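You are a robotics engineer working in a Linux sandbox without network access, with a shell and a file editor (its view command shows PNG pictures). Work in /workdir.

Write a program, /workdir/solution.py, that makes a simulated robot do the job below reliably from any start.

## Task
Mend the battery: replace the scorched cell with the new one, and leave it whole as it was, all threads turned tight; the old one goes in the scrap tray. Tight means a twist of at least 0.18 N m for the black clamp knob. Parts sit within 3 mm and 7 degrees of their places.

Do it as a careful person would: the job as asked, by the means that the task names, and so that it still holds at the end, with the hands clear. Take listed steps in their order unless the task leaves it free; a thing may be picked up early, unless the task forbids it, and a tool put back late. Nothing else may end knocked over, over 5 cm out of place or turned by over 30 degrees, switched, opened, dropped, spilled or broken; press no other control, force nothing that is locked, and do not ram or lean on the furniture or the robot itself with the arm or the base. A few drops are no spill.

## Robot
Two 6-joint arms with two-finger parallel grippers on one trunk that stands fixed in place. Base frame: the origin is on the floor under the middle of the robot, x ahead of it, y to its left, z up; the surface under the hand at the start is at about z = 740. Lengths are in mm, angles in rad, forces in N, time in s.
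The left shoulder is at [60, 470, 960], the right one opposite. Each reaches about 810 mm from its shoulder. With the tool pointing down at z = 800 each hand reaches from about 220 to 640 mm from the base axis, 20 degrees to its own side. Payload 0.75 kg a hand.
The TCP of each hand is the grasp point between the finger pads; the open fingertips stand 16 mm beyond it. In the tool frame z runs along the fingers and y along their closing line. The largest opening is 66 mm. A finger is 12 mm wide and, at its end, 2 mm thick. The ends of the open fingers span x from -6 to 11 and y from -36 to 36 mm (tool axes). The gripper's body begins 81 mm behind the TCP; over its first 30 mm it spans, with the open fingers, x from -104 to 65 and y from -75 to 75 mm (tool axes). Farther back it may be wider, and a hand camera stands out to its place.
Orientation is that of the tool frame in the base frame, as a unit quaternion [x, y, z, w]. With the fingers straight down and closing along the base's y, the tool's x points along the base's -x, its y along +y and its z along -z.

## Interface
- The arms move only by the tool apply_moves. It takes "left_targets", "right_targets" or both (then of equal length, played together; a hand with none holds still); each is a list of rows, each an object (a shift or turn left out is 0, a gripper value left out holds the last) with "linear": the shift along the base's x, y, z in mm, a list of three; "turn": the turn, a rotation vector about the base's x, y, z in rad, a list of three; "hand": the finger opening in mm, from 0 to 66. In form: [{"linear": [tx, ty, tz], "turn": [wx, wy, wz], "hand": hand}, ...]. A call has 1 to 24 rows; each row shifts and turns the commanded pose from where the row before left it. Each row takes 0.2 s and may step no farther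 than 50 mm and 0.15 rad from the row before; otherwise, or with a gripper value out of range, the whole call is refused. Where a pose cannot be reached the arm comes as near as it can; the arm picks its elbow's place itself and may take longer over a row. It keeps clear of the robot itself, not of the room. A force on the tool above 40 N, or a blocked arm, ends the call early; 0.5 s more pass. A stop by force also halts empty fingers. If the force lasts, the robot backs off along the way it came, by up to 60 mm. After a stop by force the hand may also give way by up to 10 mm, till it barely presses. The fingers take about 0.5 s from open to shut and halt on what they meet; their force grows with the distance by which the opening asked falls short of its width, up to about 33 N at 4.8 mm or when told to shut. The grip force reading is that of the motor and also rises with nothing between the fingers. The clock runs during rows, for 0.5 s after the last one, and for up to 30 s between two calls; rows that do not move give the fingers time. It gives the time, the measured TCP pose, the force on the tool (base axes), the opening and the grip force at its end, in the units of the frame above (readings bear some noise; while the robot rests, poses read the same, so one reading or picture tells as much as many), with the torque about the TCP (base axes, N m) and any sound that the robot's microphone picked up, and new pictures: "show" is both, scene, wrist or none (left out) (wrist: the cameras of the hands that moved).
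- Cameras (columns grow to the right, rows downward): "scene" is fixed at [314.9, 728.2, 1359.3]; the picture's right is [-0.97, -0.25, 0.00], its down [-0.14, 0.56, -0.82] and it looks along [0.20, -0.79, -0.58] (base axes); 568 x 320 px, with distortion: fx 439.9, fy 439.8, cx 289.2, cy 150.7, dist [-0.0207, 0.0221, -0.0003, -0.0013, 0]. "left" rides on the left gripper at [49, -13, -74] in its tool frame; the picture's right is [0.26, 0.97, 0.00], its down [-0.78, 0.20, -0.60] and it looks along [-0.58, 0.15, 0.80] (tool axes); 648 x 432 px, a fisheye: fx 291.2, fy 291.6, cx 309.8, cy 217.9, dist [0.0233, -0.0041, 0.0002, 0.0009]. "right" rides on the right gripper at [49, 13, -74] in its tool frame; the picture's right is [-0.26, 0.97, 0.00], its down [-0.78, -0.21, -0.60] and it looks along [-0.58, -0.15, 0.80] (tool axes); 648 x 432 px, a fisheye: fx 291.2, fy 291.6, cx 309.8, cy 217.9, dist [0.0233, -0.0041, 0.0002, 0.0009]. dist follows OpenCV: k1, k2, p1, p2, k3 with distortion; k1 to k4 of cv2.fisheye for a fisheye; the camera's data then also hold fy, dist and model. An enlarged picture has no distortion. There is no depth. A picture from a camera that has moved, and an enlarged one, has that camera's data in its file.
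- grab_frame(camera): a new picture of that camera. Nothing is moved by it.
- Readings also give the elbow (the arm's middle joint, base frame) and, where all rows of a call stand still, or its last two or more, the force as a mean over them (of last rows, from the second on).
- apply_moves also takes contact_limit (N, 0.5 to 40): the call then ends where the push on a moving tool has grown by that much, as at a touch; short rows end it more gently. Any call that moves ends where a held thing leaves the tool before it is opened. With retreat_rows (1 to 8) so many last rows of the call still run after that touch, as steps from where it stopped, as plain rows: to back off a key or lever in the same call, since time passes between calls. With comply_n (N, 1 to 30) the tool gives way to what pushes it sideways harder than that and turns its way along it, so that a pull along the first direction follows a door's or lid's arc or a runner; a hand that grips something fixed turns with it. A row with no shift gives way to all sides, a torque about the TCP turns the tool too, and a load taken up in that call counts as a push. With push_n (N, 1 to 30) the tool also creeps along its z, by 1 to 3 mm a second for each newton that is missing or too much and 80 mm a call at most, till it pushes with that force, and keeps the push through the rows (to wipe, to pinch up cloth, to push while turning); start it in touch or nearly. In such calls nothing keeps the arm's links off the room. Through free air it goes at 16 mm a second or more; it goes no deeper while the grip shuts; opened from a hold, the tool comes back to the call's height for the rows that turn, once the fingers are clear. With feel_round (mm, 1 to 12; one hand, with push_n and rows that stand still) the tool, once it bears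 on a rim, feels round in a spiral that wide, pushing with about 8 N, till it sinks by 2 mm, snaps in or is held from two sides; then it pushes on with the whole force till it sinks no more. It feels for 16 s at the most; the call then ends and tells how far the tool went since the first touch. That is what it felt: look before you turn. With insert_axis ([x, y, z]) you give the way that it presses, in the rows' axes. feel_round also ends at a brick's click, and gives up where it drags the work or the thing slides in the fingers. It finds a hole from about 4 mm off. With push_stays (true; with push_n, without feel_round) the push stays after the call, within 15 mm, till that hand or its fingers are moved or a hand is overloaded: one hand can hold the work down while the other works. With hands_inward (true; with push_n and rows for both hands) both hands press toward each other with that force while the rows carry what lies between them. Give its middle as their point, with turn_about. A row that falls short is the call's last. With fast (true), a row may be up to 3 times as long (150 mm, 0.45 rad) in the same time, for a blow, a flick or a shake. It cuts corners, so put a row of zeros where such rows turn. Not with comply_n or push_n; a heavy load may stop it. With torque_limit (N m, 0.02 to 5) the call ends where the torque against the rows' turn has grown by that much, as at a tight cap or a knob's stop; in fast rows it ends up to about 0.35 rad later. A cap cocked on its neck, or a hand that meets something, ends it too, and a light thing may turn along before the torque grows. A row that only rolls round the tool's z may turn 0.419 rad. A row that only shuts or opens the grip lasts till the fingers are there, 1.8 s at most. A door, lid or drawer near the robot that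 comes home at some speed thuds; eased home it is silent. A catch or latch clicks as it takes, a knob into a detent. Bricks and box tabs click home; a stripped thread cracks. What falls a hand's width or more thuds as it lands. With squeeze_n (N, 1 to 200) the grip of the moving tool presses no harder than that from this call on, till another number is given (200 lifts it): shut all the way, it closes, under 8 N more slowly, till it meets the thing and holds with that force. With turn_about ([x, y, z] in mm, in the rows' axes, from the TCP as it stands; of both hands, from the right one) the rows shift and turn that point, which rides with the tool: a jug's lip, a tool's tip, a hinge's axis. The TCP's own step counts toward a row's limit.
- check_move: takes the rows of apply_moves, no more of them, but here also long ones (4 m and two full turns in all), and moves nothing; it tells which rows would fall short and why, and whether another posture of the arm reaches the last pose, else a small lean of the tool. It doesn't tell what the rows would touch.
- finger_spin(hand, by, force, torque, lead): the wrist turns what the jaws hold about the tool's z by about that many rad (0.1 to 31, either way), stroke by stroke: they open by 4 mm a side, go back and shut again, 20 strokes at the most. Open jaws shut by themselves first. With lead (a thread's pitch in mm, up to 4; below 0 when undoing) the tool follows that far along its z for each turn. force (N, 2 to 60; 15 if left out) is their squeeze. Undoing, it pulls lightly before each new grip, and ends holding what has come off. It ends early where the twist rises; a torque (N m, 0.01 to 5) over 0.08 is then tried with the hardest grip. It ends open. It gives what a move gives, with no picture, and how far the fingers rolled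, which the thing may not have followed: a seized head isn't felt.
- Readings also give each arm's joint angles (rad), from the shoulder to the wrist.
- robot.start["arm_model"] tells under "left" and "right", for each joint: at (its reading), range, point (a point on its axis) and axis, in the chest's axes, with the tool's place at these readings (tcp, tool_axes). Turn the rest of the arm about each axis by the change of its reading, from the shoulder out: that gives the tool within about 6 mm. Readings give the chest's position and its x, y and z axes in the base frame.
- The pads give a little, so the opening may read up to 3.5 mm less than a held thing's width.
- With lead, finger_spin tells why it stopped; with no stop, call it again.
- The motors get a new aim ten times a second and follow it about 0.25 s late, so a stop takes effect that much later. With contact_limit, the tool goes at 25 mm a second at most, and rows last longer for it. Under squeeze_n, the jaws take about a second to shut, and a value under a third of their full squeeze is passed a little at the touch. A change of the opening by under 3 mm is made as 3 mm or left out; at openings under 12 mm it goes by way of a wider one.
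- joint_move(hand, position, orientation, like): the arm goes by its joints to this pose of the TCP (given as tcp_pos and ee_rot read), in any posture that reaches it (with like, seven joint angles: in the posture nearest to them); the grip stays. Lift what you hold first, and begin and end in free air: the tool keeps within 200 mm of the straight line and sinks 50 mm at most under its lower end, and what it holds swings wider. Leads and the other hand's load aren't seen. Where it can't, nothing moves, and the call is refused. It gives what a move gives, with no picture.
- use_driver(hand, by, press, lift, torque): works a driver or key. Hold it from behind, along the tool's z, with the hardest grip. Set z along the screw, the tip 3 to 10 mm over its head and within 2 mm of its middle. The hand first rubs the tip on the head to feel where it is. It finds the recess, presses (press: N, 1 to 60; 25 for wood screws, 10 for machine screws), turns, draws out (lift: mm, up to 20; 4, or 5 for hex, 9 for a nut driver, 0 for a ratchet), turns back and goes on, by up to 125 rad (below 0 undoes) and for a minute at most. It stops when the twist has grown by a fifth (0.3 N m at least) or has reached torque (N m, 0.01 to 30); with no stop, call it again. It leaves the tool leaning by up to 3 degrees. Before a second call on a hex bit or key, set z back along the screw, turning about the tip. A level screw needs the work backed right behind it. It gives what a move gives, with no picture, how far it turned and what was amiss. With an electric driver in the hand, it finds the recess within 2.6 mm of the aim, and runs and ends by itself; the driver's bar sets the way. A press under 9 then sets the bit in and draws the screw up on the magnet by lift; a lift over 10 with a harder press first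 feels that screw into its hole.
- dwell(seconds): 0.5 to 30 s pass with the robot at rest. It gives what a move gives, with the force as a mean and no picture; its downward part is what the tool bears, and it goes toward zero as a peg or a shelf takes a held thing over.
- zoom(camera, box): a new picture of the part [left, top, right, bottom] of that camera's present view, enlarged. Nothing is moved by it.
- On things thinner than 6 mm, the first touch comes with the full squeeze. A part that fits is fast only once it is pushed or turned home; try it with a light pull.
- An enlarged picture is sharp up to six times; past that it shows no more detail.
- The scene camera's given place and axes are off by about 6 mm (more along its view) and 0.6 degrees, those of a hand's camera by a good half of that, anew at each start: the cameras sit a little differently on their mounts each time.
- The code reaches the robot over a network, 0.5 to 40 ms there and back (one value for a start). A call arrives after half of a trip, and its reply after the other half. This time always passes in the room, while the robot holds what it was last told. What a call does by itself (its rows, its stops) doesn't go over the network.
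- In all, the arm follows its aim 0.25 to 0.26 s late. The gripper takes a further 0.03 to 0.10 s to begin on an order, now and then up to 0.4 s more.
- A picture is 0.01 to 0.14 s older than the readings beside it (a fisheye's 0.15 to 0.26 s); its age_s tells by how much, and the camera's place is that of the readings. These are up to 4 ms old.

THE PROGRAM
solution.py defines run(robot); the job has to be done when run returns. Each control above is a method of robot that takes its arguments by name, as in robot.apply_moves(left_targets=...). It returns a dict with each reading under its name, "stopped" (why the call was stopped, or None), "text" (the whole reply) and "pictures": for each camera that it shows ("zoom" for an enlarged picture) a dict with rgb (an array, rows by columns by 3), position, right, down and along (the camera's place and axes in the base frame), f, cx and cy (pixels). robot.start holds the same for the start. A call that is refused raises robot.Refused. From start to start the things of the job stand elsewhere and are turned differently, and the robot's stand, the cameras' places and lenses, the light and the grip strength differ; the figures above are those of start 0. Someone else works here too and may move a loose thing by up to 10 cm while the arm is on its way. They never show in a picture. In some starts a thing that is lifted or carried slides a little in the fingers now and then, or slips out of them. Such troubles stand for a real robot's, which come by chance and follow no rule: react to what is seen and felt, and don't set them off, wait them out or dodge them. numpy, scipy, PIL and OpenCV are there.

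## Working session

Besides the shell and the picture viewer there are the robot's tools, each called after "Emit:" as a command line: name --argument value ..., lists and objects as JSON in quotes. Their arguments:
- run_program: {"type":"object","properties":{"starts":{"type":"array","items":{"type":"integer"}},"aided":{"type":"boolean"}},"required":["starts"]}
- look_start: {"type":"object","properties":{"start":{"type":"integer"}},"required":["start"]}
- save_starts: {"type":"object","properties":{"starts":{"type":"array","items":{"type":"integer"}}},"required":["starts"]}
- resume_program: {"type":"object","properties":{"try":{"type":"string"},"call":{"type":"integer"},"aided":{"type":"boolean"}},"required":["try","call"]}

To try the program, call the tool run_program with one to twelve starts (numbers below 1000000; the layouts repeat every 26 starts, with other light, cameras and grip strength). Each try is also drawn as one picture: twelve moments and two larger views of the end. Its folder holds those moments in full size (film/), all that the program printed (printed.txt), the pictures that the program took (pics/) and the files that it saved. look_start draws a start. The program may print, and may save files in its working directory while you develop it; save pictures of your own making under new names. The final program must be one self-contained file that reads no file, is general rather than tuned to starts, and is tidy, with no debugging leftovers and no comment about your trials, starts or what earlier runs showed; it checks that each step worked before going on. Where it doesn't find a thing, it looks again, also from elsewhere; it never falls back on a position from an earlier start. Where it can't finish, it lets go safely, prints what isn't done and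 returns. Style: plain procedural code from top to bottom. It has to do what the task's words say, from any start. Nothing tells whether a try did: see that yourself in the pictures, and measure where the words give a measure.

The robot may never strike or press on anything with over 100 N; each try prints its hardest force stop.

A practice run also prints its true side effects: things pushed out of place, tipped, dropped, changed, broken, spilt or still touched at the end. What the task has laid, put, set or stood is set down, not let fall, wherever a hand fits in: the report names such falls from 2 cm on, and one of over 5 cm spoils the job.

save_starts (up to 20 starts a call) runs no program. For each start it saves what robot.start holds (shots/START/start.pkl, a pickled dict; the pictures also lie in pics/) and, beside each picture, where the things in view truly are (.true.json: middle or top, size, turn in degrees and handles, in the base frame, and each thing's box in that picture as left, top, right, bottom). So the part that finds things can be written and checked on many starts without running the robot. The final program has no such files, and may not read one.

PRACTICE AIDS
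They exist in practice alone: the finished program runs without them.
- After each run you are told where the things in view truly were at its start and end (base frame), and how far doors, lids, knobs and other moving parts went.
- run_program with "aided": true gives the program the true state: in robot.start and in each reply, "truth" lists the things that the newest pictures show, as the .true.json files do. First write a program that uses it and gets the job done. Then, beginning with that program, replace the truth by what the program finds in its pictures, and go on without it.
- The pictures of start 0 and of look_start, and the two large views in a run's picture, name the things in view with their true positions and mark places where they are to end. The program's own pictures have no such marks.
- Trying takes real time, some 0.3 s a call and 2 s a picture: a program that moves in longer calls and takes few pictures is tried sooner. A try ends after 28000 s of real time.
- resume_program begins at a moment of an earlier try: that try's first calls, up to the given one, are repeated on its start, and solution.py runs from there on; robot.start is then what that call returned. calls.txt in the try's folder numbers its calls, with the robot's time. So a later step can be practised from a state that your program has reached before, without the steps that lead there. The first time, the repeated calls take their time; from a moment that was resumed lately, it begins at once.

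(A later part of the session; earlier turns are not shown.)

```bash
cd /workdir && cat dev/p2_fit.py dev/p3_arm.py
```

```text
# ---------------------------------------------------------------- fitting shapes to the edges in a picture

def project(pic, points):
    """Pixels of points given in the camera's frame."""
    return points[..., :2] / np.maximum(points[..., 2:], 1.0) * pic["f"] + [pic["cx"], pic["cy"]]


def rays(pic, pixels):
    flat = (np.asarray(pixels, float) - [pic["cx"], pic["cy"]]) / pic["f"]
    return np.concatenate([flat, np.ones_like(flat[..., :1])], -1)


def hidden(shape, points, eye):
    """Which points lie behind or inside the shape's solids, seen from the eye."""
    ray = eye - points
    ray[np.abs(ray) < 1e-6] = 1e-6
    out = np.zeros(len(points), bool)
    for kind, x, y, size, z0, z1 in shape:
        if kind in ("ring", "line"):
            continue
        half = np.broadcast_to(size, 2) - 0.15
        a = (np.r_[[x, y] - half, z0 + 0.15] - points) / ray
        b = (np.r_[[x, y] + half, z1 - 0.15] - points) / ray
        enter, leave = np.minimum(a, b).max(1), np.maximum(a, b).min(1)
        if kind == "rod":
            off, flat = points[:, :2] - [x, y], ray[:, :2]
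            square = (flat ** 2).sum(1)
            middle = -(off * flat).sum(1) / square
            chord = np.sqrt(np.maximum(middle ** 2 - ((off ** 2).sum(1) - half[0] ** 2) / square, 0))
            enter, leave = np.maximum(enter, middle - chord), np.minimum(leave, middle + chord)
        out |= leave > np.maximum(enter, 0)
    return out


def outline(shape, eye, step):
    """Points and tangents along those edges of a shape that show from the eye."""
    points, tangents = [], []
    for kind, x, y, size, z0, z1 in shape:
        if kind == "line":
            lines = [((x[0], y[0], z0), (x[1], y[1], z1))]
        elif kind == "box":
            corners = [(x + i * size[0], y + j * size[1]) for i, j in ((-1, -1), (1, -1), (1, 1), (-1, 1))]
            lines = [((*corners[k - 1], z), (*corners[k], z)) for k in range(4) for z in (z0, z1)]
            lines += [((*c, z0), (*c, z1)) for c in corners]
        else:
            a = np.linspace(0, 2 * np.pi, max(12, int(2 * np.pi * size / step)), endpoint=False)
            for z in {z0, z1}:
                points.append(np.c_[x + size * np.cos(a), y + size * np.sin(a), z + 0 * a])
                tangents.append(np.c_[-np.sin(a), np.cos(a), 0 * a])
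            to_eye = eye[:2] - [x, y]
            lines = []
            if kind == "rod" and norm(to_eye) > 1.05 * size:
                for side in (-1, 1):
                    c = [x, y] + size * ahead(heading(to_eye) + side * np.degrees(np.arccos(size / norm(to_eye))))[:2]
                    lines.append(((*c, z0), (*c, z1)))
        for a, b in np.array(lines, float).reshape(-1, 2, 3):
            n = int(norm(b - a) / step)
            points.append(a + (b - a) * np.linspace(0, 1, n + 2)[1:-1, None])
            tangents.append(np.tile(unit(b - a), (n, 1)))
    points, tangents = np.concatenate(points), np.concatenate(tangents)
    seen = ~hidden(shape, points, eye) & (norm(np.cross(tangents, unit(eye - points)), axis=1) > 0.2)
    return points[seen], tangents[seen]


def edge_points(pic, shape, T, step):
    """The outline's points that the picture shows, with their pixels and the normals there."""
    points, tangents = outline(shape, inv(T)[:3, 3], step)
    pixels = project(pic, carry(T, points))
    along = unit(project(pic, carry(T, points + 0.1 * tangents)) - pixels)
    rows, cols = pic["blind"].shape
    seen = (pixels > 4).all(1) & (pixels < [cols - 5, rows - 5]).all(1)
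    seen[seen] = ~pic["blind"][pixels[seen, 1].astype(int), pixels[seen, 0].astype(int)]
    return points[seen], pixels[seen], np.c_[-along[seen, 1], along[seen, 0]]


def edge_hits(pic, pixels, normals, reach):
    """Offsets along each normal of the four sharpest edges within reach, and their weights."""
    s = np.arange(-reach - 5, reach + 6.0)
    profile = 0
    for aside in (-2, -1, 0, 1, 2):
        grid = pixels[:, None] + s[None, :, None] * normals[:, None] + aside * (normals[:, ::-1] * [1, -1])[:, None]
        profile = profile + cv2.remap(pic["tone"], grid.astype(np.float32), None, cv2.INTER_LINEAR,
                                      borderMode=cv2.BORDER_REPLICATE) / 5
    slope = norm(profile[:, 2:] - profile[:, :-2], axis=2) / 2
    here, before, after = slope[:, 4:-4], slope[:, 3:-5], slope[:, 5:-3]
    sharp = here - np.minimum(slope[:, :-8], slope[:, 8:])
    sharp = np.where((here >= before) & (here > after), sharp, 0)
    exact = s[5:-5] + 0.5 * (before - after) / np.minimum(before - 2 * here + after, -1e-6)
    best = np.argsort(-sharp, axis=1)[:, :4]
    weight = np.clip((np.take_along_axis(sharp, best, 1) - 0.7) / 2.5, 0, 1)
    return np.where(weight > 0, np.take_along_axis(exact, best, 1), 0), weight


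def likely_shifts(pic, pixels, normals, reach):
    """The picture shifts, up to reach, under which an outline lies best on edges that run its way."""
    if "ridges" not in pic:
        small = cv2.resize(pic["tone"], None, fx=0.5, fy=0.5, interpolation=cv2.INTER_AREA)
        small = small - cv2.GaussianBlur(small, (0, 0), 2.5)
        gx, gy = cv2.Sobel(small, -1, 1, 0) / 8, cv2.Sobel(small, -1, 0, 1) / 8
        pic["ridges"] = []
        for a in np.arange(8) * np.pi / 8:
            across = norm(gx * np.cos(a) + gy * np.sin(a), axis=2) - 1.5 * norm(gy * np.cos(a) - gx * np.sin(a), axis=2)
            ridge = cv2.dilate(np.clip(across / 3, 0, 1).astype(np.float32), np.ones((3, 3)))
            ridge[pic["blind"][::2, ::2]] = 0.2
            pic["ridges"].append(cv2.GaussianBlur(ridge, (0, 0), 1.2))
    r = int(reach / 2) + 1
    ridges = [np.pad(ridge, r, constant_values=0.2) for ridge in pic["ridges"]]
    ways = np.round(np.arctan2(normals[:, 1], normals[:, 0]) * 8 / np.pi).astype(int) % 8
    total = sum(ridges[k][y:y + 2 * r + 1, x:x + 2 * r + 1] for k, (x, y) in zip(ways, (pixels / 2).astype(int)))
    ys, xs = np.nonzero((total == cv2.dilate(total, np.ones((5, 5)))) & (total > 0.8 * total.max()))
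    order = np.argsort(-total[ys, xs])[:3]
    return 2.0 * (np.c_[xs, ys][order] - r)


def pose_step(pic, T, points, normals, miss, weights, guess, doubt):
    """One least-squares step that moves the points' pixels by miss along the normals, held back by the guess."""
    stiff = 1 / np.r_[[doubt[0]] * 3, np.radians([doubt[1], doubt[1], doubt[2]])] ** 2
    seen = carry(T, points)
    grad = np.c_[normals, -(normals * seen[:, :2]).sum(1) / seen[:, 2]] * pic["f"] / seen[:, 2:] @ T[:3, :3]
    J = np.c_[grad, np.cross(points, grad)]
    back = inv(T) @ guess
    change = np.linalg.solve(J.T * weights @ J + np.diag(stiff),
                             J.T * weights @ miss + stiff * np.r_[back[:3, 3], rotvec(back)])
    return T @ frame(Rot.from_rotvec(change[3:]).as_matrix(), change[:3])


def settle(pic, shape, T, guess, doubt, step):
    """Pulls a pose onto the nearest edges. Gives the pose and the share of the outline that lies on edges."""
    share = 0.0
    for reach, widths in ((12, (6, 5, 4)), (8, (3.5, 3, 2.5, 2)), (5, (1.6, 1.3, 1, 0.8))):
        points, pixels, normals = edge_points(pic, shape, T, step)
        if len(points) < 20:
            return T, 0.0
        offsets, weights = edge_hits(pic, pixels, normals, reach)
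        every = np.arange(len(points))
        for width in widths:
            miss = offsets - ((project(pic, carry(T, points)) - pixels) * normals).sum(1)[:, None]
            pull = weights / (1 + (miss / width) ** 2) ** 2
            pick = pull.argmax(1)
            miss = miss[every, pick]
            T = pose_step(pic, T, points, normals, miss, pull[every, pick] / (1.5 + width / 2) ** 2, guess, doubt)
        share = np.mean(np.minimum(2 * weights[every, pick], 1) / (1 + (miss / 1.5) ** 4))
    return T, share


def fit(pic, shape, guess, reach, doubt):
    """A shape's pose in the camera's frame, and how well it fits.

    reach is how far to search (mm); doubt is that of the guess: place (mm), lean and turn (degrees).
    The upper and the lower half of the outline are also sought apart, which finds a lean.
    """
    scale = pic["f"] / max(guess[2, 3], 50)
    step = max(4 / scale, 0.8)
    points, pixels, normals = edge_points(pic, shape, guess, step)
    if len(points) < 20:
        return guess, 0.0
    moves = [(m, m) for m in [np.zeros(2), *likely_shifts(pic, pixels, normals, reach * scale)]]
    upper = points[:, 2] > (points[:, 2].min() + points[:, 2].max()) / 2
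    if np.ptp(points[:, 2]) > 35 and min(upper.sum(), (~upper).sum()) > 15:
        moves += product(*[likely_shifts(pic, pixels[half], normals[half], reach * scale) for half in (upper, ~upper)])
    best, best_merit = (guess, 0.0), -1.0
    twice, axes = np.repeat(points, 2, 0), np.tile(np.eye(2), (len(points), 1))
    for high, low in moves:
        T, aim = guess, pixels + np.where(upper[:, None], high, low)
        for _ in range(2):
            miss = (aim - project(pic, carry(T, points))).ravel()
            T = pose_step(pic, T, twice, axes, miss, np.full(len(miss), 1 / len(points)), guess, doubt)
        T, share = settle(pic, shape, T, guess, doubt, step)
        off = inv(guess) @ T
        surprise = np.r_[off[:3, 3] / doubt[0], np.degrees(rotvec(off)) / [doubt[1], doubt[1], doubt[2]]]
        merit = share - 0.003 * (surprise ** 2).sum()
        if merit > best_merit:
            best, best_merit = (T, share), merit
    return best


def best_fit(pic, shape, guesses, reach, doubt):
    return max((fit(pic, shape, guess, reach, doubt) for guess in guesses), key=lambda pair: pair[1])


# ---------------------------------------------------------------- moving the arms

def act(control, **arguments):
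    reply = getattr(STATE["robot"], control)(**arguments)
    if "left_tcp_pos" in reply:
        STATE["now"] = reply
    return reply


def other_hand(hand):
    return HANDS[hand == "left"]


def side_of(hand):
    return 1 if hand == "left" else -1


def opening(hand):
    return STATE["now"][hand + "_width"]


def joints(hand):
    return np.array(STATE["now"][hand + "_joint angles"])


def read_pose(hand):
    now = STATE["now"]
    return frame(Rot.from_quat(now[hand + "_ee_rot"]).as_matrix(), now[hand + "_tcp_pos"])


def outward(hand, T):
    return heading(T[:3, 3] - ARMS[hand]["shoulder"])


def posture(hand, T):
    """The axes of the arm's six joints, and a point on each, when its tool is at a pose."""
    shoulder, (upper, fore, last) = ARMS[hand]["shoulder"], ARMS[hand]["links"]
    wrist = T[:3, 3] - last * T[:3, 2]
    far, yaw = norm(wrist - shoulder), heading(wrist - shoulder)
    slope = np.arcsin((wrist - shoulder)[2] / far)
    slope -= np.arccos(np.clip((fore ** 2 + far ** 2 - upper ** 2) / (2 * fore * far), -1, 1))
    forearm, side = ahead(yaw) * np.cos(slope) + UP * np.sin(slope), ahead(yaw + 90)
    axes = [UP, side, side, forearm, unit(np.cross(forearm, T[:3, 2])), T[:3, 2]]
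    return np.array(axes), np.array([shoulder, shoulder, wrist - fore * forearm, wrist, wrist, wrist])


def bent(hand, T, angles):
    """Where the tool gets from a pose when the joints turn by these angles."""
    axes, pivots = posture(hand, T)
    for R, pivot in zip(Rot.from_rotvec(axes * angles[:, None]).as_matrix()[::-1], pivots[::-1]):
        T = frame(R, pivot - R @ pivot) @ T
    return T


def true_pose(hand, reading):
    arm = ARMS[hand]
    return nudged(arm["base"] @ bent(hand, reading, arm["offsets"]), *arm["error"])


def reading_for(hand, true):
    arm = ARMS[hand]
    return bent(hand, inv(arm["base"]) @ nudged(true, *-arm["error"]), -arm["offsets"])


def correct(hand, true):
    """Notes the small error that the joints' offsets leave at this place."""
    arm = ARMS[hand]
    arm["error"] = np.array(between(arm["base"] @ bent(hand, read_pose(hand), arm["offsets"]), true))


def tool(hand):
    return true_pose(hand, read_pose(hand))


def tip(hand):
    """The pose of what the hand holds, or of the empty tool. Goals are given for this pose."""
    return tool(hand) @ ARMS[hand]["grip"]


def pointing(yaw, tilt=0):
    """The tool pointing down and, by tilt, toward yaw; its fingers close level."""
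    return turn("z", yaw) @ turn("y", 180 - tilt)


def camera_pose(pic):
    return frame(Rot.from_matrix(np.c_[pic["right"], pic["down"], pic["along"]]).as_matrix(), pic["position"])


def set_up_arm(hand):
    start = STATE["robot"].start
    model, pic = start["arm_model"][hand], start["pictures"][hand]
    points = np.array([*model["point"][1::2], model["tcp"]]) + start["chest position"]
    ARMS[hand] = {"shoulder": points[0], "links": norm(np.diff(points, axis=0), axis=1),
                  "lens": (pic["f"], [pic["cx"], pic["cy"]], np.array(np.shape(pic["rgb"])[1::-1])),
                  "mount": inv(read_pose(hand)) @ camera_pose(pic), "calibrated": 0.0,
                  "sightings": [], "base": np.eye(4), "offsets": np.zeros(6), "error": np.zeros((2, 3)),
                  "command": read_pose(hand), "sure": False, "slack": np.zeros(6),
                  "holds": None, "grip": np.eye(4), "parked": True}


def jacobian(hand, point=None):
    axes, pivots = posture(hand, read_pose(hand))
    return np.c_[np.cross(axes, (read_pose(hand)[:3, 3] if point is None else point) - pivots), axes].T


def lead(hand):
    """How far each joint's command is ahead of the joint."""
    return np.linalg.solve(jacobian(hand), np.concatenate(between(read_pose(hand), ARMS[hand]["command"])))


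def force(hand):
    return np.array(STATE["now"][hand + "_wrist_force"])


def follow_slack(hand, rows, gained):
    """Keeps track of where each joint stands in its dead band, from the last rows and the lead that they gained.

    The friction in the force reading tells the same for the shoulder and the elbow.
    """
    arm, asked = ARMS[hand], np.linalg.solve(jacobian(hand), rows.sum(0))
    slack = np.clip(arm["slack"] + gained, -BAND, BAND)
    slack += np.clip((asked - gained) * np.sign(asked) / 0.004, 0, 1) * (np.sign(asked) * BAND - slack)
    wrist = carry(read_pose(hand), (0, 0, -arm["links"][2]))
    felt = (force(hand) @ jacobian(hand, wrist)[:3])[1:3] * -13e-6 + [0.0047, 0.0022]
    slack[1:3] += (0.57 if rows[:, 3:].any() else 0.19) * (felt - slack[1:3])
    slack[0] = lead(hand)[0]
    arm["slack"] = np.clip(slack, -BAND, BAND)


def check_grip(hand):
    """If the fingers have lost what they held, notes that it is somewhere below them."""
    name = ARMS[hand]["holds"]
    if name and opening(hand) < THINGS[name]["width"] - 6:
        THINGS[name]["pose"] = shift(*tip(hand)[:2, 3], TABLE)
        ARMS[hand].update(holds=None, grip=np.eye(4))
        raise RuntimeError(f"the {name} has slipped out of the fingers")


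def fall_short(hand):
    """After rows that were out of reach, the commanded pose is in doubt. To be far off it is an error."""
    move, spin = between(read_pose(hand), ARMS[hand]["command"])
    ARMS[hand]["sure"] = False
    if norm(move) > 32 or norm(spin) > 0.25:
        ARMS[hand]["command"] = read_pose(hand)
        raise RuntimeError(f"the {hand} arm can't get there")


def play_rows(hand, steps, width=None, **options):
    """Runs rows of shift and turn and keeps track of the commanded pose. A stop that wasn't asked for is an error."""
    arm, steps = ARMS[hand], np.array(steps, float)
    steps[:, :3] = np.diff(steps[:, :3].cumsum(0).round(1), axis=0, prepend=0)
    for first in range(0, len(steps), 24):
        part, before = steps[first:first + 24], lead(hand)
        rows = [{"linear": step[:3].round(1).tolist(), "turn": step[3:].tolist()} for step in part]
        if width is not None:
            rows[0]["hand"] = float(width)
        reply = act("apply_moves", **{hand + "_targets": rows}, **options)
        stopped = reply["stopped"]
        if stopped:
            arm.update(command=read_pose(hand), sure=False, slack=np.zeros(6))
            check_grip(hand)
            if "torque_limit" in options:
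                return stopped
            raise RuntimeError(f"the {hand} arm was stopped: {stopped}")
        for step in part:
            arm["command"] = nudged(arm["command"], step[:3], step[3:])
        if "out of reach" in reply["text"]:
            fall_short(hand)
        follow_slack(hand, part[-6:], lead(hand) - before)
        check_grip(hand)
    return None


def command_anew(hand):
    """Where the commanded pose is in doubt, sets it outright, so that it is known exactly again."""
    arm = ARMS[hand]
    if not arm["sure"]:
        T, arm["command"] = arm["command"], read_pose(hand)
        act("joint_move", hand=hand, position=T[:3, 3].tolist(), like=joints(hand).tolist(),
            orientation=Rot.from_matrix(T[:3, :3]).as_quat().tolist())
        arm.update(command=T, sure=True)


def split(step, pace):
    """A shift and turn cut into rows no longer than pace."""
    count = int(np.ceil(max(norm(step[:3]) / pace, norm(step[3:]) / min(pace / 200, 0.14), 1e-6)))
    return [step / count] * count


def best_shift(hand, move, loose):
    """The commanded shift that moves the tip as asked, through the joints' dead bands. Height counts less."""
    J, to_joints = jacobian(hand, tip(hand)[:3, 3])[:3], inv(jacobian(hand))[:, :3]
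    grid = carry(turn("z", outward(hand, tip(hand))), list(product(range(-6, 7), range(-6, 7), range(-16, 17, 2))))
    best = move
    for spacing in (1.2, 0.4, 0.13, 0.04):
        shifts = best + spacing * grid
        ahead_by = ARMS[hand]["slack"] + shifts @ to_joints.T
        miss = (ahead_by - np.clip(ahead_by, -BAND, BAND)) @ J.T - move
        best = shifts[np.argmin(((miss / [0.15, 0.15, loose]) ** 2).sum(1) + 0.25 * norm(shifts - move, axis=1))]
    return best


def steer(hand, goal, turning=False, loose=0.7, pace=3):
    """One short, straight move. Rows that turn make the wrist tremble, so fine moves only shift."""
    arm, J = ARMS[hand], jacobian(hand)
    if turning:
        want = np.concatenate(between(tool(hand), goal @ inv(arm["grip"])))
        change = np.linalg.solve(J, want)
        take_up = (np.sign(change) * BAND - arm["slack"]) * np.clip(np.abs(change) / 0.004, 0, 1)
        rows = split(J @ take_up, 8) + split(want, pace)
    else:
        rows = split(np.r_[best_shift(hand, between(tip(hand), goal)[0], loose), 0, 0, 0], pace)
    play_rows(hand, rows + [np.zeros(6)])


def is_at(hand, goal, within, loose, degrees):
    move, spin = between(tip(hand), goal)
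    return norm(move[:2]) < within and abs(move[2]) < loose and np.degrees(norm(spin)) < degrees


def go_exactly(hand, goal, within=0.5, loose=1.5, degrees=1.0):
    """Steers until the tip rests at a nearby pose: within so many mm sideways, loose mm in height, and degrees.

    It doesn't push on against what it comes down on.
    """
    goal = within_reach(hand, goal)
    for count in range(16):
        ease = 1 + max(count - 5, 0) / 8
        if is_at(hand, goal, within * ease, loose * ease, degrees * ease * (1.3 if count else 1)):
            return
        move, spin = between(tip(hand), goal)
        if force(hand)[2] > 9 and move[2] < 0:
            if norm(move) < 4:
                return
            raise RuntimeError(f"the {hand} hand meets something")
        far = norm(move[:2]) > 6 or move[2] > 6
        steer(hand, goal, far or np.degrees(norm(spin)) > degrees * ease * (1.3 if count else 0.8), loose / 2,
              np.clip(norm(move) / 4, 3, 10))
    raise RuntimeError(f"the {hand} hand doesn't come to rest where it should")


def stretch(hand, T):
    """By how many mm a tool pose is beyond the arm's reach."""
    arm, T = ARMS[hand], reading_for(hand, T)
    return norm(T[:3, 3] - arm["links"][2] * T[:3, 2] + 10 * UP - arm["shoulder"]) - arm["links"][:2].sum() + 7


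def within_reach(hand, goal):
    """A goal for the tip, leaned about the tip as far as the arm needs to reach it."""
    axis = ahead(outward(hand, goal) - 90)
    for _ in range(12):
        beyond = stretch(hand, goal @ inv(ARMS[hand]["grip"]))
        if beyond < 0.01:
            break
        goal = nudged(goal, 0, axis * min(beyond, 30) / 250)
    return goal


def blend(hand, A, B, share):
    """A tool pose between two others. It turns the way round that the wrist allows, and leans less while it does."""
    outs = np.array([outward(hand, A), outward(hand, B)])
    rolls = wrap(np.array([heading(A[:3, 1]), heading(B[:3, 1])]) - 90 - outs)
    first, last = [turn("z", -yaw) @ frame(T[:3, :3]) for yaw, T in zip(outs + rolls, (A, B))]
    T = nudged(first, 0, share * between(first, last)[1])
    less = np.degrees(np.arcsin(T[0, 2])) * min(np.ptp(rolls) / 90, 1) * np.sin(np.pi * share)
    T = turn("z", np.dot([1 - share, share], outs + rolls)) @ turn("y", less) @ T
    return frame(T[:3, :3], A[:3, 3] + share * (B[:3, 3] - A[:3, 3]))


def path_through(hand, poses, pace):
    path = [poses[0]]
    for A, B in zip(poses, poses[1:]):
        count = len(split(2.1 * np.concatenate(between(A, blend(hand, A, B, 0.5))), pace))
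        path += [blend(hand, A, B, (k + 1) / count) for k in range(count)]
    return path


def sweep(hand, goals, pace=25, width=None):
    """A plain move through free air, good to a centimetre. The arm's sag is allowed for."""
    arm, other = ARMS[hand], other_hand(hand)
    if not ARMS[other]["parked"]:
        park(other)
    arm["parked"] = False
    path = path_through(hand, [tool(hand)] + [within_reach(hand, T) @ inv(arm["grip"]) for T in goals], pace)
    commands = [arm["command"]]
    for T in path[1:]:
        T = reading_for(hand, within_reach(hand, T @ arm["grip"]) @ inv(arm["grip"]))
        out, radius = outward(hand, T), norm((T[:3, 3] - arm["shoulder"])[:2])
        commands.append(nudged(T, 0.022 * radius * UP + 3 * ahead(out), 0.026 * ahead(out - 90)))
    steps = [row for A, B in zip(commands, commands[1:]) for row in split(np.concatenate(between(A, B)), 45)]
    play_rows(hand, steps[:-1] + [steps[-1] * share for share in (0.6, 0.3, 0.1)], width)
    command_anew(hand)


def roll(hand, angle, pace=0.41, **options):
    """Turns the last joint alone; above 0 is anticlockwise from above."""
    count = int(np.ceil(abs(angle) / pace))
    return play_rows(hand, [np.r_[0, 0, 0, -ARMS[hand]["command"][:3, 2] * angle / count]] * count, **options)


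def set_fingers(hand, width, **options):
    play_rows(hand, [np.zeros(6)], width, **options)
```

```bash
cd /workdir && cat dev/p4_look.py dev/p5_plan.py
```

```text
# ---------------------------------------------------------------- looking

def finger_section(width, side, z):
    """The corners of a finger's cross-section at z in the tool's frame: near inner, far inner, near outer, far outer."""
    back = 16 - z
    return [(x, side * (width / 2 + y), z) for y in (0.105 * back, 1.37 + 0.467 * back)
            for x in (8.32 + 0.185 * back, -1.52 - 0.361 * back)]


def finger_edges(width):
    edges = []
    for side in (-1, 1):
        tip, root = finger_section(width, side, 16), finger_section(width, side, -6)
        for a, b in ((tip[0], tip[1]), (tip[0], tip[1]), (tip[1], root[1]), (tip[2], root[2])):
            edges.append(("line", (a[0], b[0]), (a[1], b[1]), 0, a[2], b[2]))
    return edges


def corners(shape):
    """Points whose hull is the shape's."""
    points = []
    for kind, x, y, size, z0, z1 in shape:
        if kind == "box":
            points += product((x - size[0], x + size[0]), (y - size[1], y + size[1]), (z0, z1))
        elif kind == "rod":
            points += [ahead(a) * size + (x, y, z) for a in range(0, 360, 24) for z in (z0, z1)]
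    return np.array(points, float)


def shade(pic, points, grow=0):
    """The pixels that the hull of these points covers."""
    mask = np.zeros(pic["rgb"].shape[:2], np.uint8)
    seen = carry(inv(pic["pose"]), points)
    if seen[:, 2].max() > 5:
        hull = cv2.convexHull(np.clip(project(pic, seen), -20000, 20000).round().astype(np.int32))
        cv2.fillConvexPoly(mask, hull, 1)
        if grow:
            cv2.polylines(mask, [hull], True, 1, 2 * int(grow))
    return mask > 0


def snap(hand, box=CLOSE):
    """An enlarged picture of a hand's camera, with the camera's true pose and the part that the gripper hides."""
    time.sleep(0.35)
    pic = dict(act("zoom", camera=hand, box=box)["pictures"]["zoom"])
    pic["rgb"] = np.asarray(pic["rgb"])
    pic["tone"] = cv2.GaussianBlur((255 * ((pic["rgb"] + 8.0) / 263) ** 0.6).astype(np.float32), (0, 0), 0.8)
    pic["hand"], pic["pose"] = hand, tool(hand) @ ARMS[hand]["mount"]
    width = opening(hand)
    pic["fingers"] = shade(pic, carry(tool(hand), list(product((-120, 0), (-90, 90), (-75, -66)))))
    for side in (-1, 1):
        finger = finger_section(width, side, 16) + finger_section(width, side, -70)
        knuckle = list(product((0, 27), (side * (width / 2 + 6), side * 110), (-38, -66)))
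        pic["fingers"] |= shade(pic, carry(tool(hand), finger), 6) | shade(pic, carry(tool(hand), knuckle), 6)
    pic["blind"] = pic["fingers"]
    return pic


def calibrate(hand):
    """Finds where the camera sits on the gripper from how it sees the open fingers."""
    arm = ARMS[hand]
    if arm["calibrated"] < 0.92:
        pic = snap(hand)
        pic["blind"] = np.zeros_like(pic["blind"])
        guesses = [shift(0, 0, depth) @ inv(arm["mount"]) for depth in range(-12, 13, 4)]
        T, share = best_fit(pic, finger_edges(opening(hand)), guesses, 13, (6, 0.15, 0.15))
        if share > max(0.78, arm["calibrated"]):
            arm.update(mount=inv(T), calibrated=share)


def moved(shape, x, y, z):
    return [(kind, a + x, b + y, size, z0 + z, z1 + z) for kind, a, b, size, z0, z1 in shape]


def at(x, y, z, yaw=0):
    """A pose on the battery."""
    return STATE["battery"] @ shift(x, y, z) @ turn("z", yaw)


def seat(name, x, y, z):
    THINGS[name].update(seat=(x, y, z), pose=at(x, y, z))


def battery_shape():
    shape = CASE + [("ring", x, y, 9.5, CASE_TOP, CASE_TOP) for x, y in SOCKETS]
    for thing in THINGS.values():
        if thing["seat"]:
            shape += moved(thing["shape"], *thing["seat"])
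    return shape


def look(hand, box=CLOSE):
    """A picture in which what the hand holds is masked. In a close one it is measured first, as it may have slid."""
    arm, pic = ARMS[hand], snap(hand, box)
    if arm["holds"]:
        shape = THINGS[arm["holds"]]["shape"]
        if box is CLOSE:
            guess, doubt = inv(arm["mount"]) @ arm["grip"], np.array([2, 1.5, 1.5 if shape == LID else 0.01])
            T, share = fit(pic, shape, guess, 6, doubt)
            if share < 0.7:
                far, far_share = fit(pic, shape, guess, 14, 4 * doubt)
                T, share = (far, far_share) if far_share > share + 0.1 else (T, share)
            if share > 0.5:
                arm["grip"] = arm["mount"] @ T
        pic["blind"] = pic["blind"] | shade(pic, carry(tip(hand), corners(shape)), 6)
    return pic


def sight_battery(hand, reach=8, doubt=(3, 0.7, 0.7)):
    """Corrects the arm's readings by a picture of the battery, and gives that picture."""
    pic = look(hand)
    for wider in (1, 3):
        T, share = fit(pic, battery_shape(), inv(pic["pose"]) @ STATE["battery"], reach * wider, np.multiply(doubt, wider))
        if share > 0.5:
            pic["pose"] = STATE["battery"] @ inv(T)
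            correct(hand, pic["pose"] @ inv(ARMS[hand]["mount"]))
            return pic
    raise RuntimeError("the battery doesn't look as it should")


# ---------------------------------------------------------------- choosing postures and paths

def squares(points):
    """The rows and columns of the table's map under these points."""
    index = np.round((np.asarray(points)[..., :2] - MAP[0, 0, :2]) / SQUARE).astype(int)
    index = np.clip(index, 0, np.array(MAP.shape[:2]) - 1)
    return index[..., 0], index[..., 1]


def footprint(pose, shape, margin):
    mask = np.zeros(MAP.shape[:2], np.uint8)
    rows, cols = squares(carry(pose, corners(shape)))
    cv2.fillConvexPoly(mask, cv2.convexHull(np.c_[cols, rows].astype(np.int32)), 1)
    return cv2.distanceTransform(1 - mask, cv2.DIST_L2, 5) * SQUARE <= margin


def skyline(margin, without=()):
    """The height of what stands on each square of the table, or within margin of it."""
    size = 2 * int(margin / SQUARE) + 1
    heights = TABLE + cv2.dilate(STATE["clutter"], cv2.getStructuringElement(cv2.MORPH_ELLIPSE, (size, size)))
    solids = [(STATE["battery"], [part]) for part in CASE]
    solids += [(thing["pose"], thing["shape"]) for name, thing in THINGS.items()
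               if name not in without and thing["pose"] is not None]
    for pose, shape in solids:
        heights = np.maximum(heights, footprint(pose, shape, margin) * carry(pose, corners(shape))[:, 2].max())
    return heights


@lru_cache
def hand_points(width):
    """Points on the fingers and on the gripper's underside, front and back, in the tool's frame."""
    points = [p for side in (-1, 1) for z in range(16, -75, -10) for p in finger_section(width, side, z)]
    points += product(range(-125, 75, 15), range(-75, 76, 15), [-72])
    return np.array(points + list(product((-115, 75), range(-75, 76, 15), range(-90, -190, -20))))


def headroom(heights, points):
    return (points[:, 2] - heights[squares(points)]).min()


def awkward(hand, T, lift=0):
    """How badly a tool pose, up to so many mm higher, suits the arm's joints and its stand. Under 1 it can be used."""
    axes, pivots = posture(hand, T)
    bend, fore_roll, hand_roll = np.arccos(np.clip([axes[3] @ axes[5], axes[4] @ axes[2], axes[4] @ T[:3, 1]], -1, 1))
    far, elbow = norm(pivots[3] + (10 + lift) * UP - pivots[0]), (pivots[2] - pivots[0])[2]
    room = (carry(T, hand_points(66))[:, ::2] - STAND).max(1).min()
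    over = np.array([max((far - ARMS[hand]["links"][:2].sum() + 7) / 12, (65 - elbow) / 25), (260 - far) / 30,
                     (15 - room) / 15, (0.6 - bend) / 0.2, (bend - 1.9) / 0.15, (fore_roll - 1.3) / 0.4,
                     (hand_roll - 2.35) / 0.35])
    return (np.maximum(over + 0.5, 0) ** 2).sum() / 2.25 + 0.04 * (fore_roll + hand_roll)


def crowded(T, heights, width):
    """How near the gripper comes to the things around, the table apart. Under 1 it is clear."""
    points = carry(T, hand_points(width))
    return max(25 - headroom(np.where(heights > TABLE + 1, heights, 0), points), 0) / 20


def grasp(name, tilt):
    """The tool's pose on a thing, in the thing's frame."""
    return shift(0, 0, THINGS[name]["grasp"]) @ pointing(0, tilt)


def standing(position, yaw):
    return frame(p=position) @ turn("z", yaw)


def middle(name):
    return np.mean(THINGS[name]["shape"][0][4:]) * UP


def resting(name, yaw, pitch):
    """A thing's pose when it is tipped by pitch and rests on the ground, with its middle over the origin."""
    T = turn("z", yaw) @ turn("y", pitch) @ shift(*-middle(name))
    return above(T, -lowest(name, T))


def lowest(name, pose):
    return carry(pose, corners(THINGS[name]["shape"]))[:, 2].min()


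def about_middle(name, pose, T):
    """A thing's pose, turned about its middle by a turn given in its own axes."""
    return pose @ shift(*middle(name)) @ T @ shift(*-middle(name))


def levelled(name, pose, within=8):
    """A measured pose, made exactly upright, lying or upside down if it is so within some degrees."""
    off = wrap(lean(pose), 90)
    axis = unit(np.cross(pose[2, :3], UP))
    return about_middle(name, pose, nudged(np.eye(4), 0, -np.radians(off) * axis)) if abs(off) <= within else pose


def pinch(name, tilt):
    """The tool's pose on a fallen thing, in the thing's frame: the fingertips hold it by its middle."""
    z, top = middle(name)[2], THINGS[name]["shape"][0][5]
    z = max(z, 9.5) if abs(wrap(tilt)) < 90 else min(z, top - 9)
    return shift(0, 0, z) @ pointing(0, tilt) @ shift(-3.4, 0, -11)


def righting_pinch(name, pose):
    """The pinch with which a fallen thing can be put down a quarter turn nearer to upright."""
    return pinch(name, (57 if "cell" in name else 50) - 180 * (lean(pose) > 135))


def held_tilt(hand):
    x, _, z = inv(ARMS[hand]["grip"])[:3, 2]
    return heading((-z, x))


def effort(hand, name, T, heights):
    """How hard it is to bring the tool to a pose on a thing. Under 1 it is easy."""
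    clearance = carry(T, [(x, y, z) for x, z in ((-104, -81), (65, -74)) for y in (-75, 75)])[:, 2].min() - TABLE
    if clearance < 5 or abs(T[2, 1]) > (0.5 if name == "lid" else 0.2):
        return 99.0
    return norm([awkward(hand, T, 30), crowded(T, heights, THINGS[name]["open"]), 2 * T[2, 1],
                 max(14 - clearance, 0) / 5])


def easiest(hand, name, pose, hold, heights):
    """Spins a thing's pose about its axis to where a hold on it is easiest. Gives the effort and that pose."""
    spins = range(0, 360, 90) if name == "lid" else heading(pose[2]) + np.arange(0, 360, 15)
    poses = [pose @ turn("z", spin) for spin in spins]
    return min(((effort(hand, name, T @ hold, heights), T) for T in poses), key=itemgetter(0))


def plan_grasp(name, suits, usual, limit):
    """The hand, the spun pose and the hold with which to take a loose thing.

    An upright thing is taken with one of the hands and tilts that suit what comes next, a fallen one so that it can be
    righted. Where that takes more effort than the limit, any hold will do that can bring it to a better place.
    """
    pose, heights = THINGS[name]["pose"], skyline(8, [name])
    pitch = 90 * round(lean(pose) / 90)
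    if pitch:
        wanted = [(0.3 * (hand != usual), hand, righting_pinch(name, pose)) for hand in HANDS]
        others = [(tilt, pinch(name, way * pitch + tilt)) for way in (1, -1) for tilt in range(-20, 41, 10)]
    else:
        wanted = [(0, hand, grasp(name, tilt)) for hand, tilt in suits]
        others = [(tilt, grasp(name, tilt)) for tilt in range(0, 56, 5)]
    others = [(abs(tilt) / 60 + 0.3 * (hand != usual), hand, hold) for tilt, hold in others for hand in HANDS]
    for ways in (wanted, others):
        options = [(*easiest(hand, name, pose, hold, heights), extra, hand, hold) for extra, hand, hold in ways]
        cost, spun, _, hand, hold = min(options, key=lambda option: option[0] + option[2])
        if cost < limit:
            break
    if cost > 5:
        raise RuntimeError(f"the {name} is out of reach")
    return hand, spun, hold


def free_spot(hand, taker, tilt):
    """An open place near the battery where a hand can put what it holds, as upright as its hold allows.

    There the taker can take it with a tilt or, if it isn't upright yet, the same hand can right it further.
    """
    name, heights, hold = ARMS[hand]["holds"], skyline(8), inv(ARMS[hand]["grip"])
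    pitch = next(pitch for pitch in (0, 90, -90, 180) if -46 < wrap(held_tilt(hand) - pitch) < 64)
    next_hold = grasp(name, tilt)
    if pitch:
        taker, tilt, next_hold = hand, 0, righting_pinch(name, turn("y", pitch))
    room = cv2.distanceTransform(((skyline(0) <= TABLE + 1) & STATE["bare"]).astype(np.uint8), cv2.DIST_L2, 5) * SQUARE
    cost = np.maximum(85 - room, 0) / 30 + np.abs(norm(MAP - at(0, 0, 0)[:3, 3], axis=2) - 150) / 300
    for arm, best in ((hand, 470 + 2 * held_tilt(hand) * (not pitch)), (taker, 470 + 2 * tilt)):
        cost += np.maximum(np.abs(norm((MAP - ARMS[arm]["shoulder"])[..., :2], axis=2) - best) - 70, 0) ** 2 / 1500
    if pitch or held_tilt(hand) > 45:
        cost = np.sqrt(cost) / 3
    cost[room < 45] = np.inf
    least, choice = 50.0, None
    while cost.min() + 1 < least:
        square = np.unravel_index(cost.argmin(), cost.shape)
        for yaw in outward(hand, frame(p=MAP[square])) + np.arange(-120, 121, 20):
            pose = nudged(resting(name, yaw, pitch), MAP[square])
            total = cost[square] + 2 * (0.25 + effort(hand, name, pose @ hold, heights)) ** 2
            if total < least:
                total += 2 * (0.25 + easiest(taker, name, pose, next_hold, heights)[0]) ** 2
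            if total < least:
                least, choice = total, pose
        cost[norm(MAP - MAP[square], axis=2) < 30] = np.inf
    if choice is None:
        raise RuntimeError(f"there is no free place for the {name}")
    return choice


def travel(hand, goal, width=None):
    """Takes the tip to a pose in free air: up as far as needed to clear all things, across, and down."""
    arm, heights = ARMS[hand], skyline(22)
    points = hand_points(max(opening(hand), width or 0))
    if arm["holds"]:
        points = np.r_[points, carry(arm["grip"], corners(THINGS[arm["holds"]]["shape"])), [arm["grip"][:3, 3]]]
    ends = [tip(hand), goal]
    for level in TABLE + np.arange(85 if norm(between(*ends)[0][:2]) > 30 else 35, 200, 10):
        high = [above(T, max(level - T[2, 3], 0)) for T in ends]
        path = path_through(hand, [T @ inv(arm["grip"]) for T in high], 15)
        if min(headroom(heights, carry(T, points)) for T in path) > 20:
            break
    sweep(hand, high + [goal], 20 if arm["holds"] else 28, width)


def park(hand):
    """Takes a hand up and to its own side, out of the other's way."""
    pose = shift(300, 330 * side_of(hand), TABLE + 290) @ pointing(0, 10) @ ARMS[hand]["grip"]
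    sweep(hand, [above(tip(hand), max(TABLE + 180 - tool(hand)[2, 3], 0)), pose], 35)
    ARMS[hand]["parked"] = True
```

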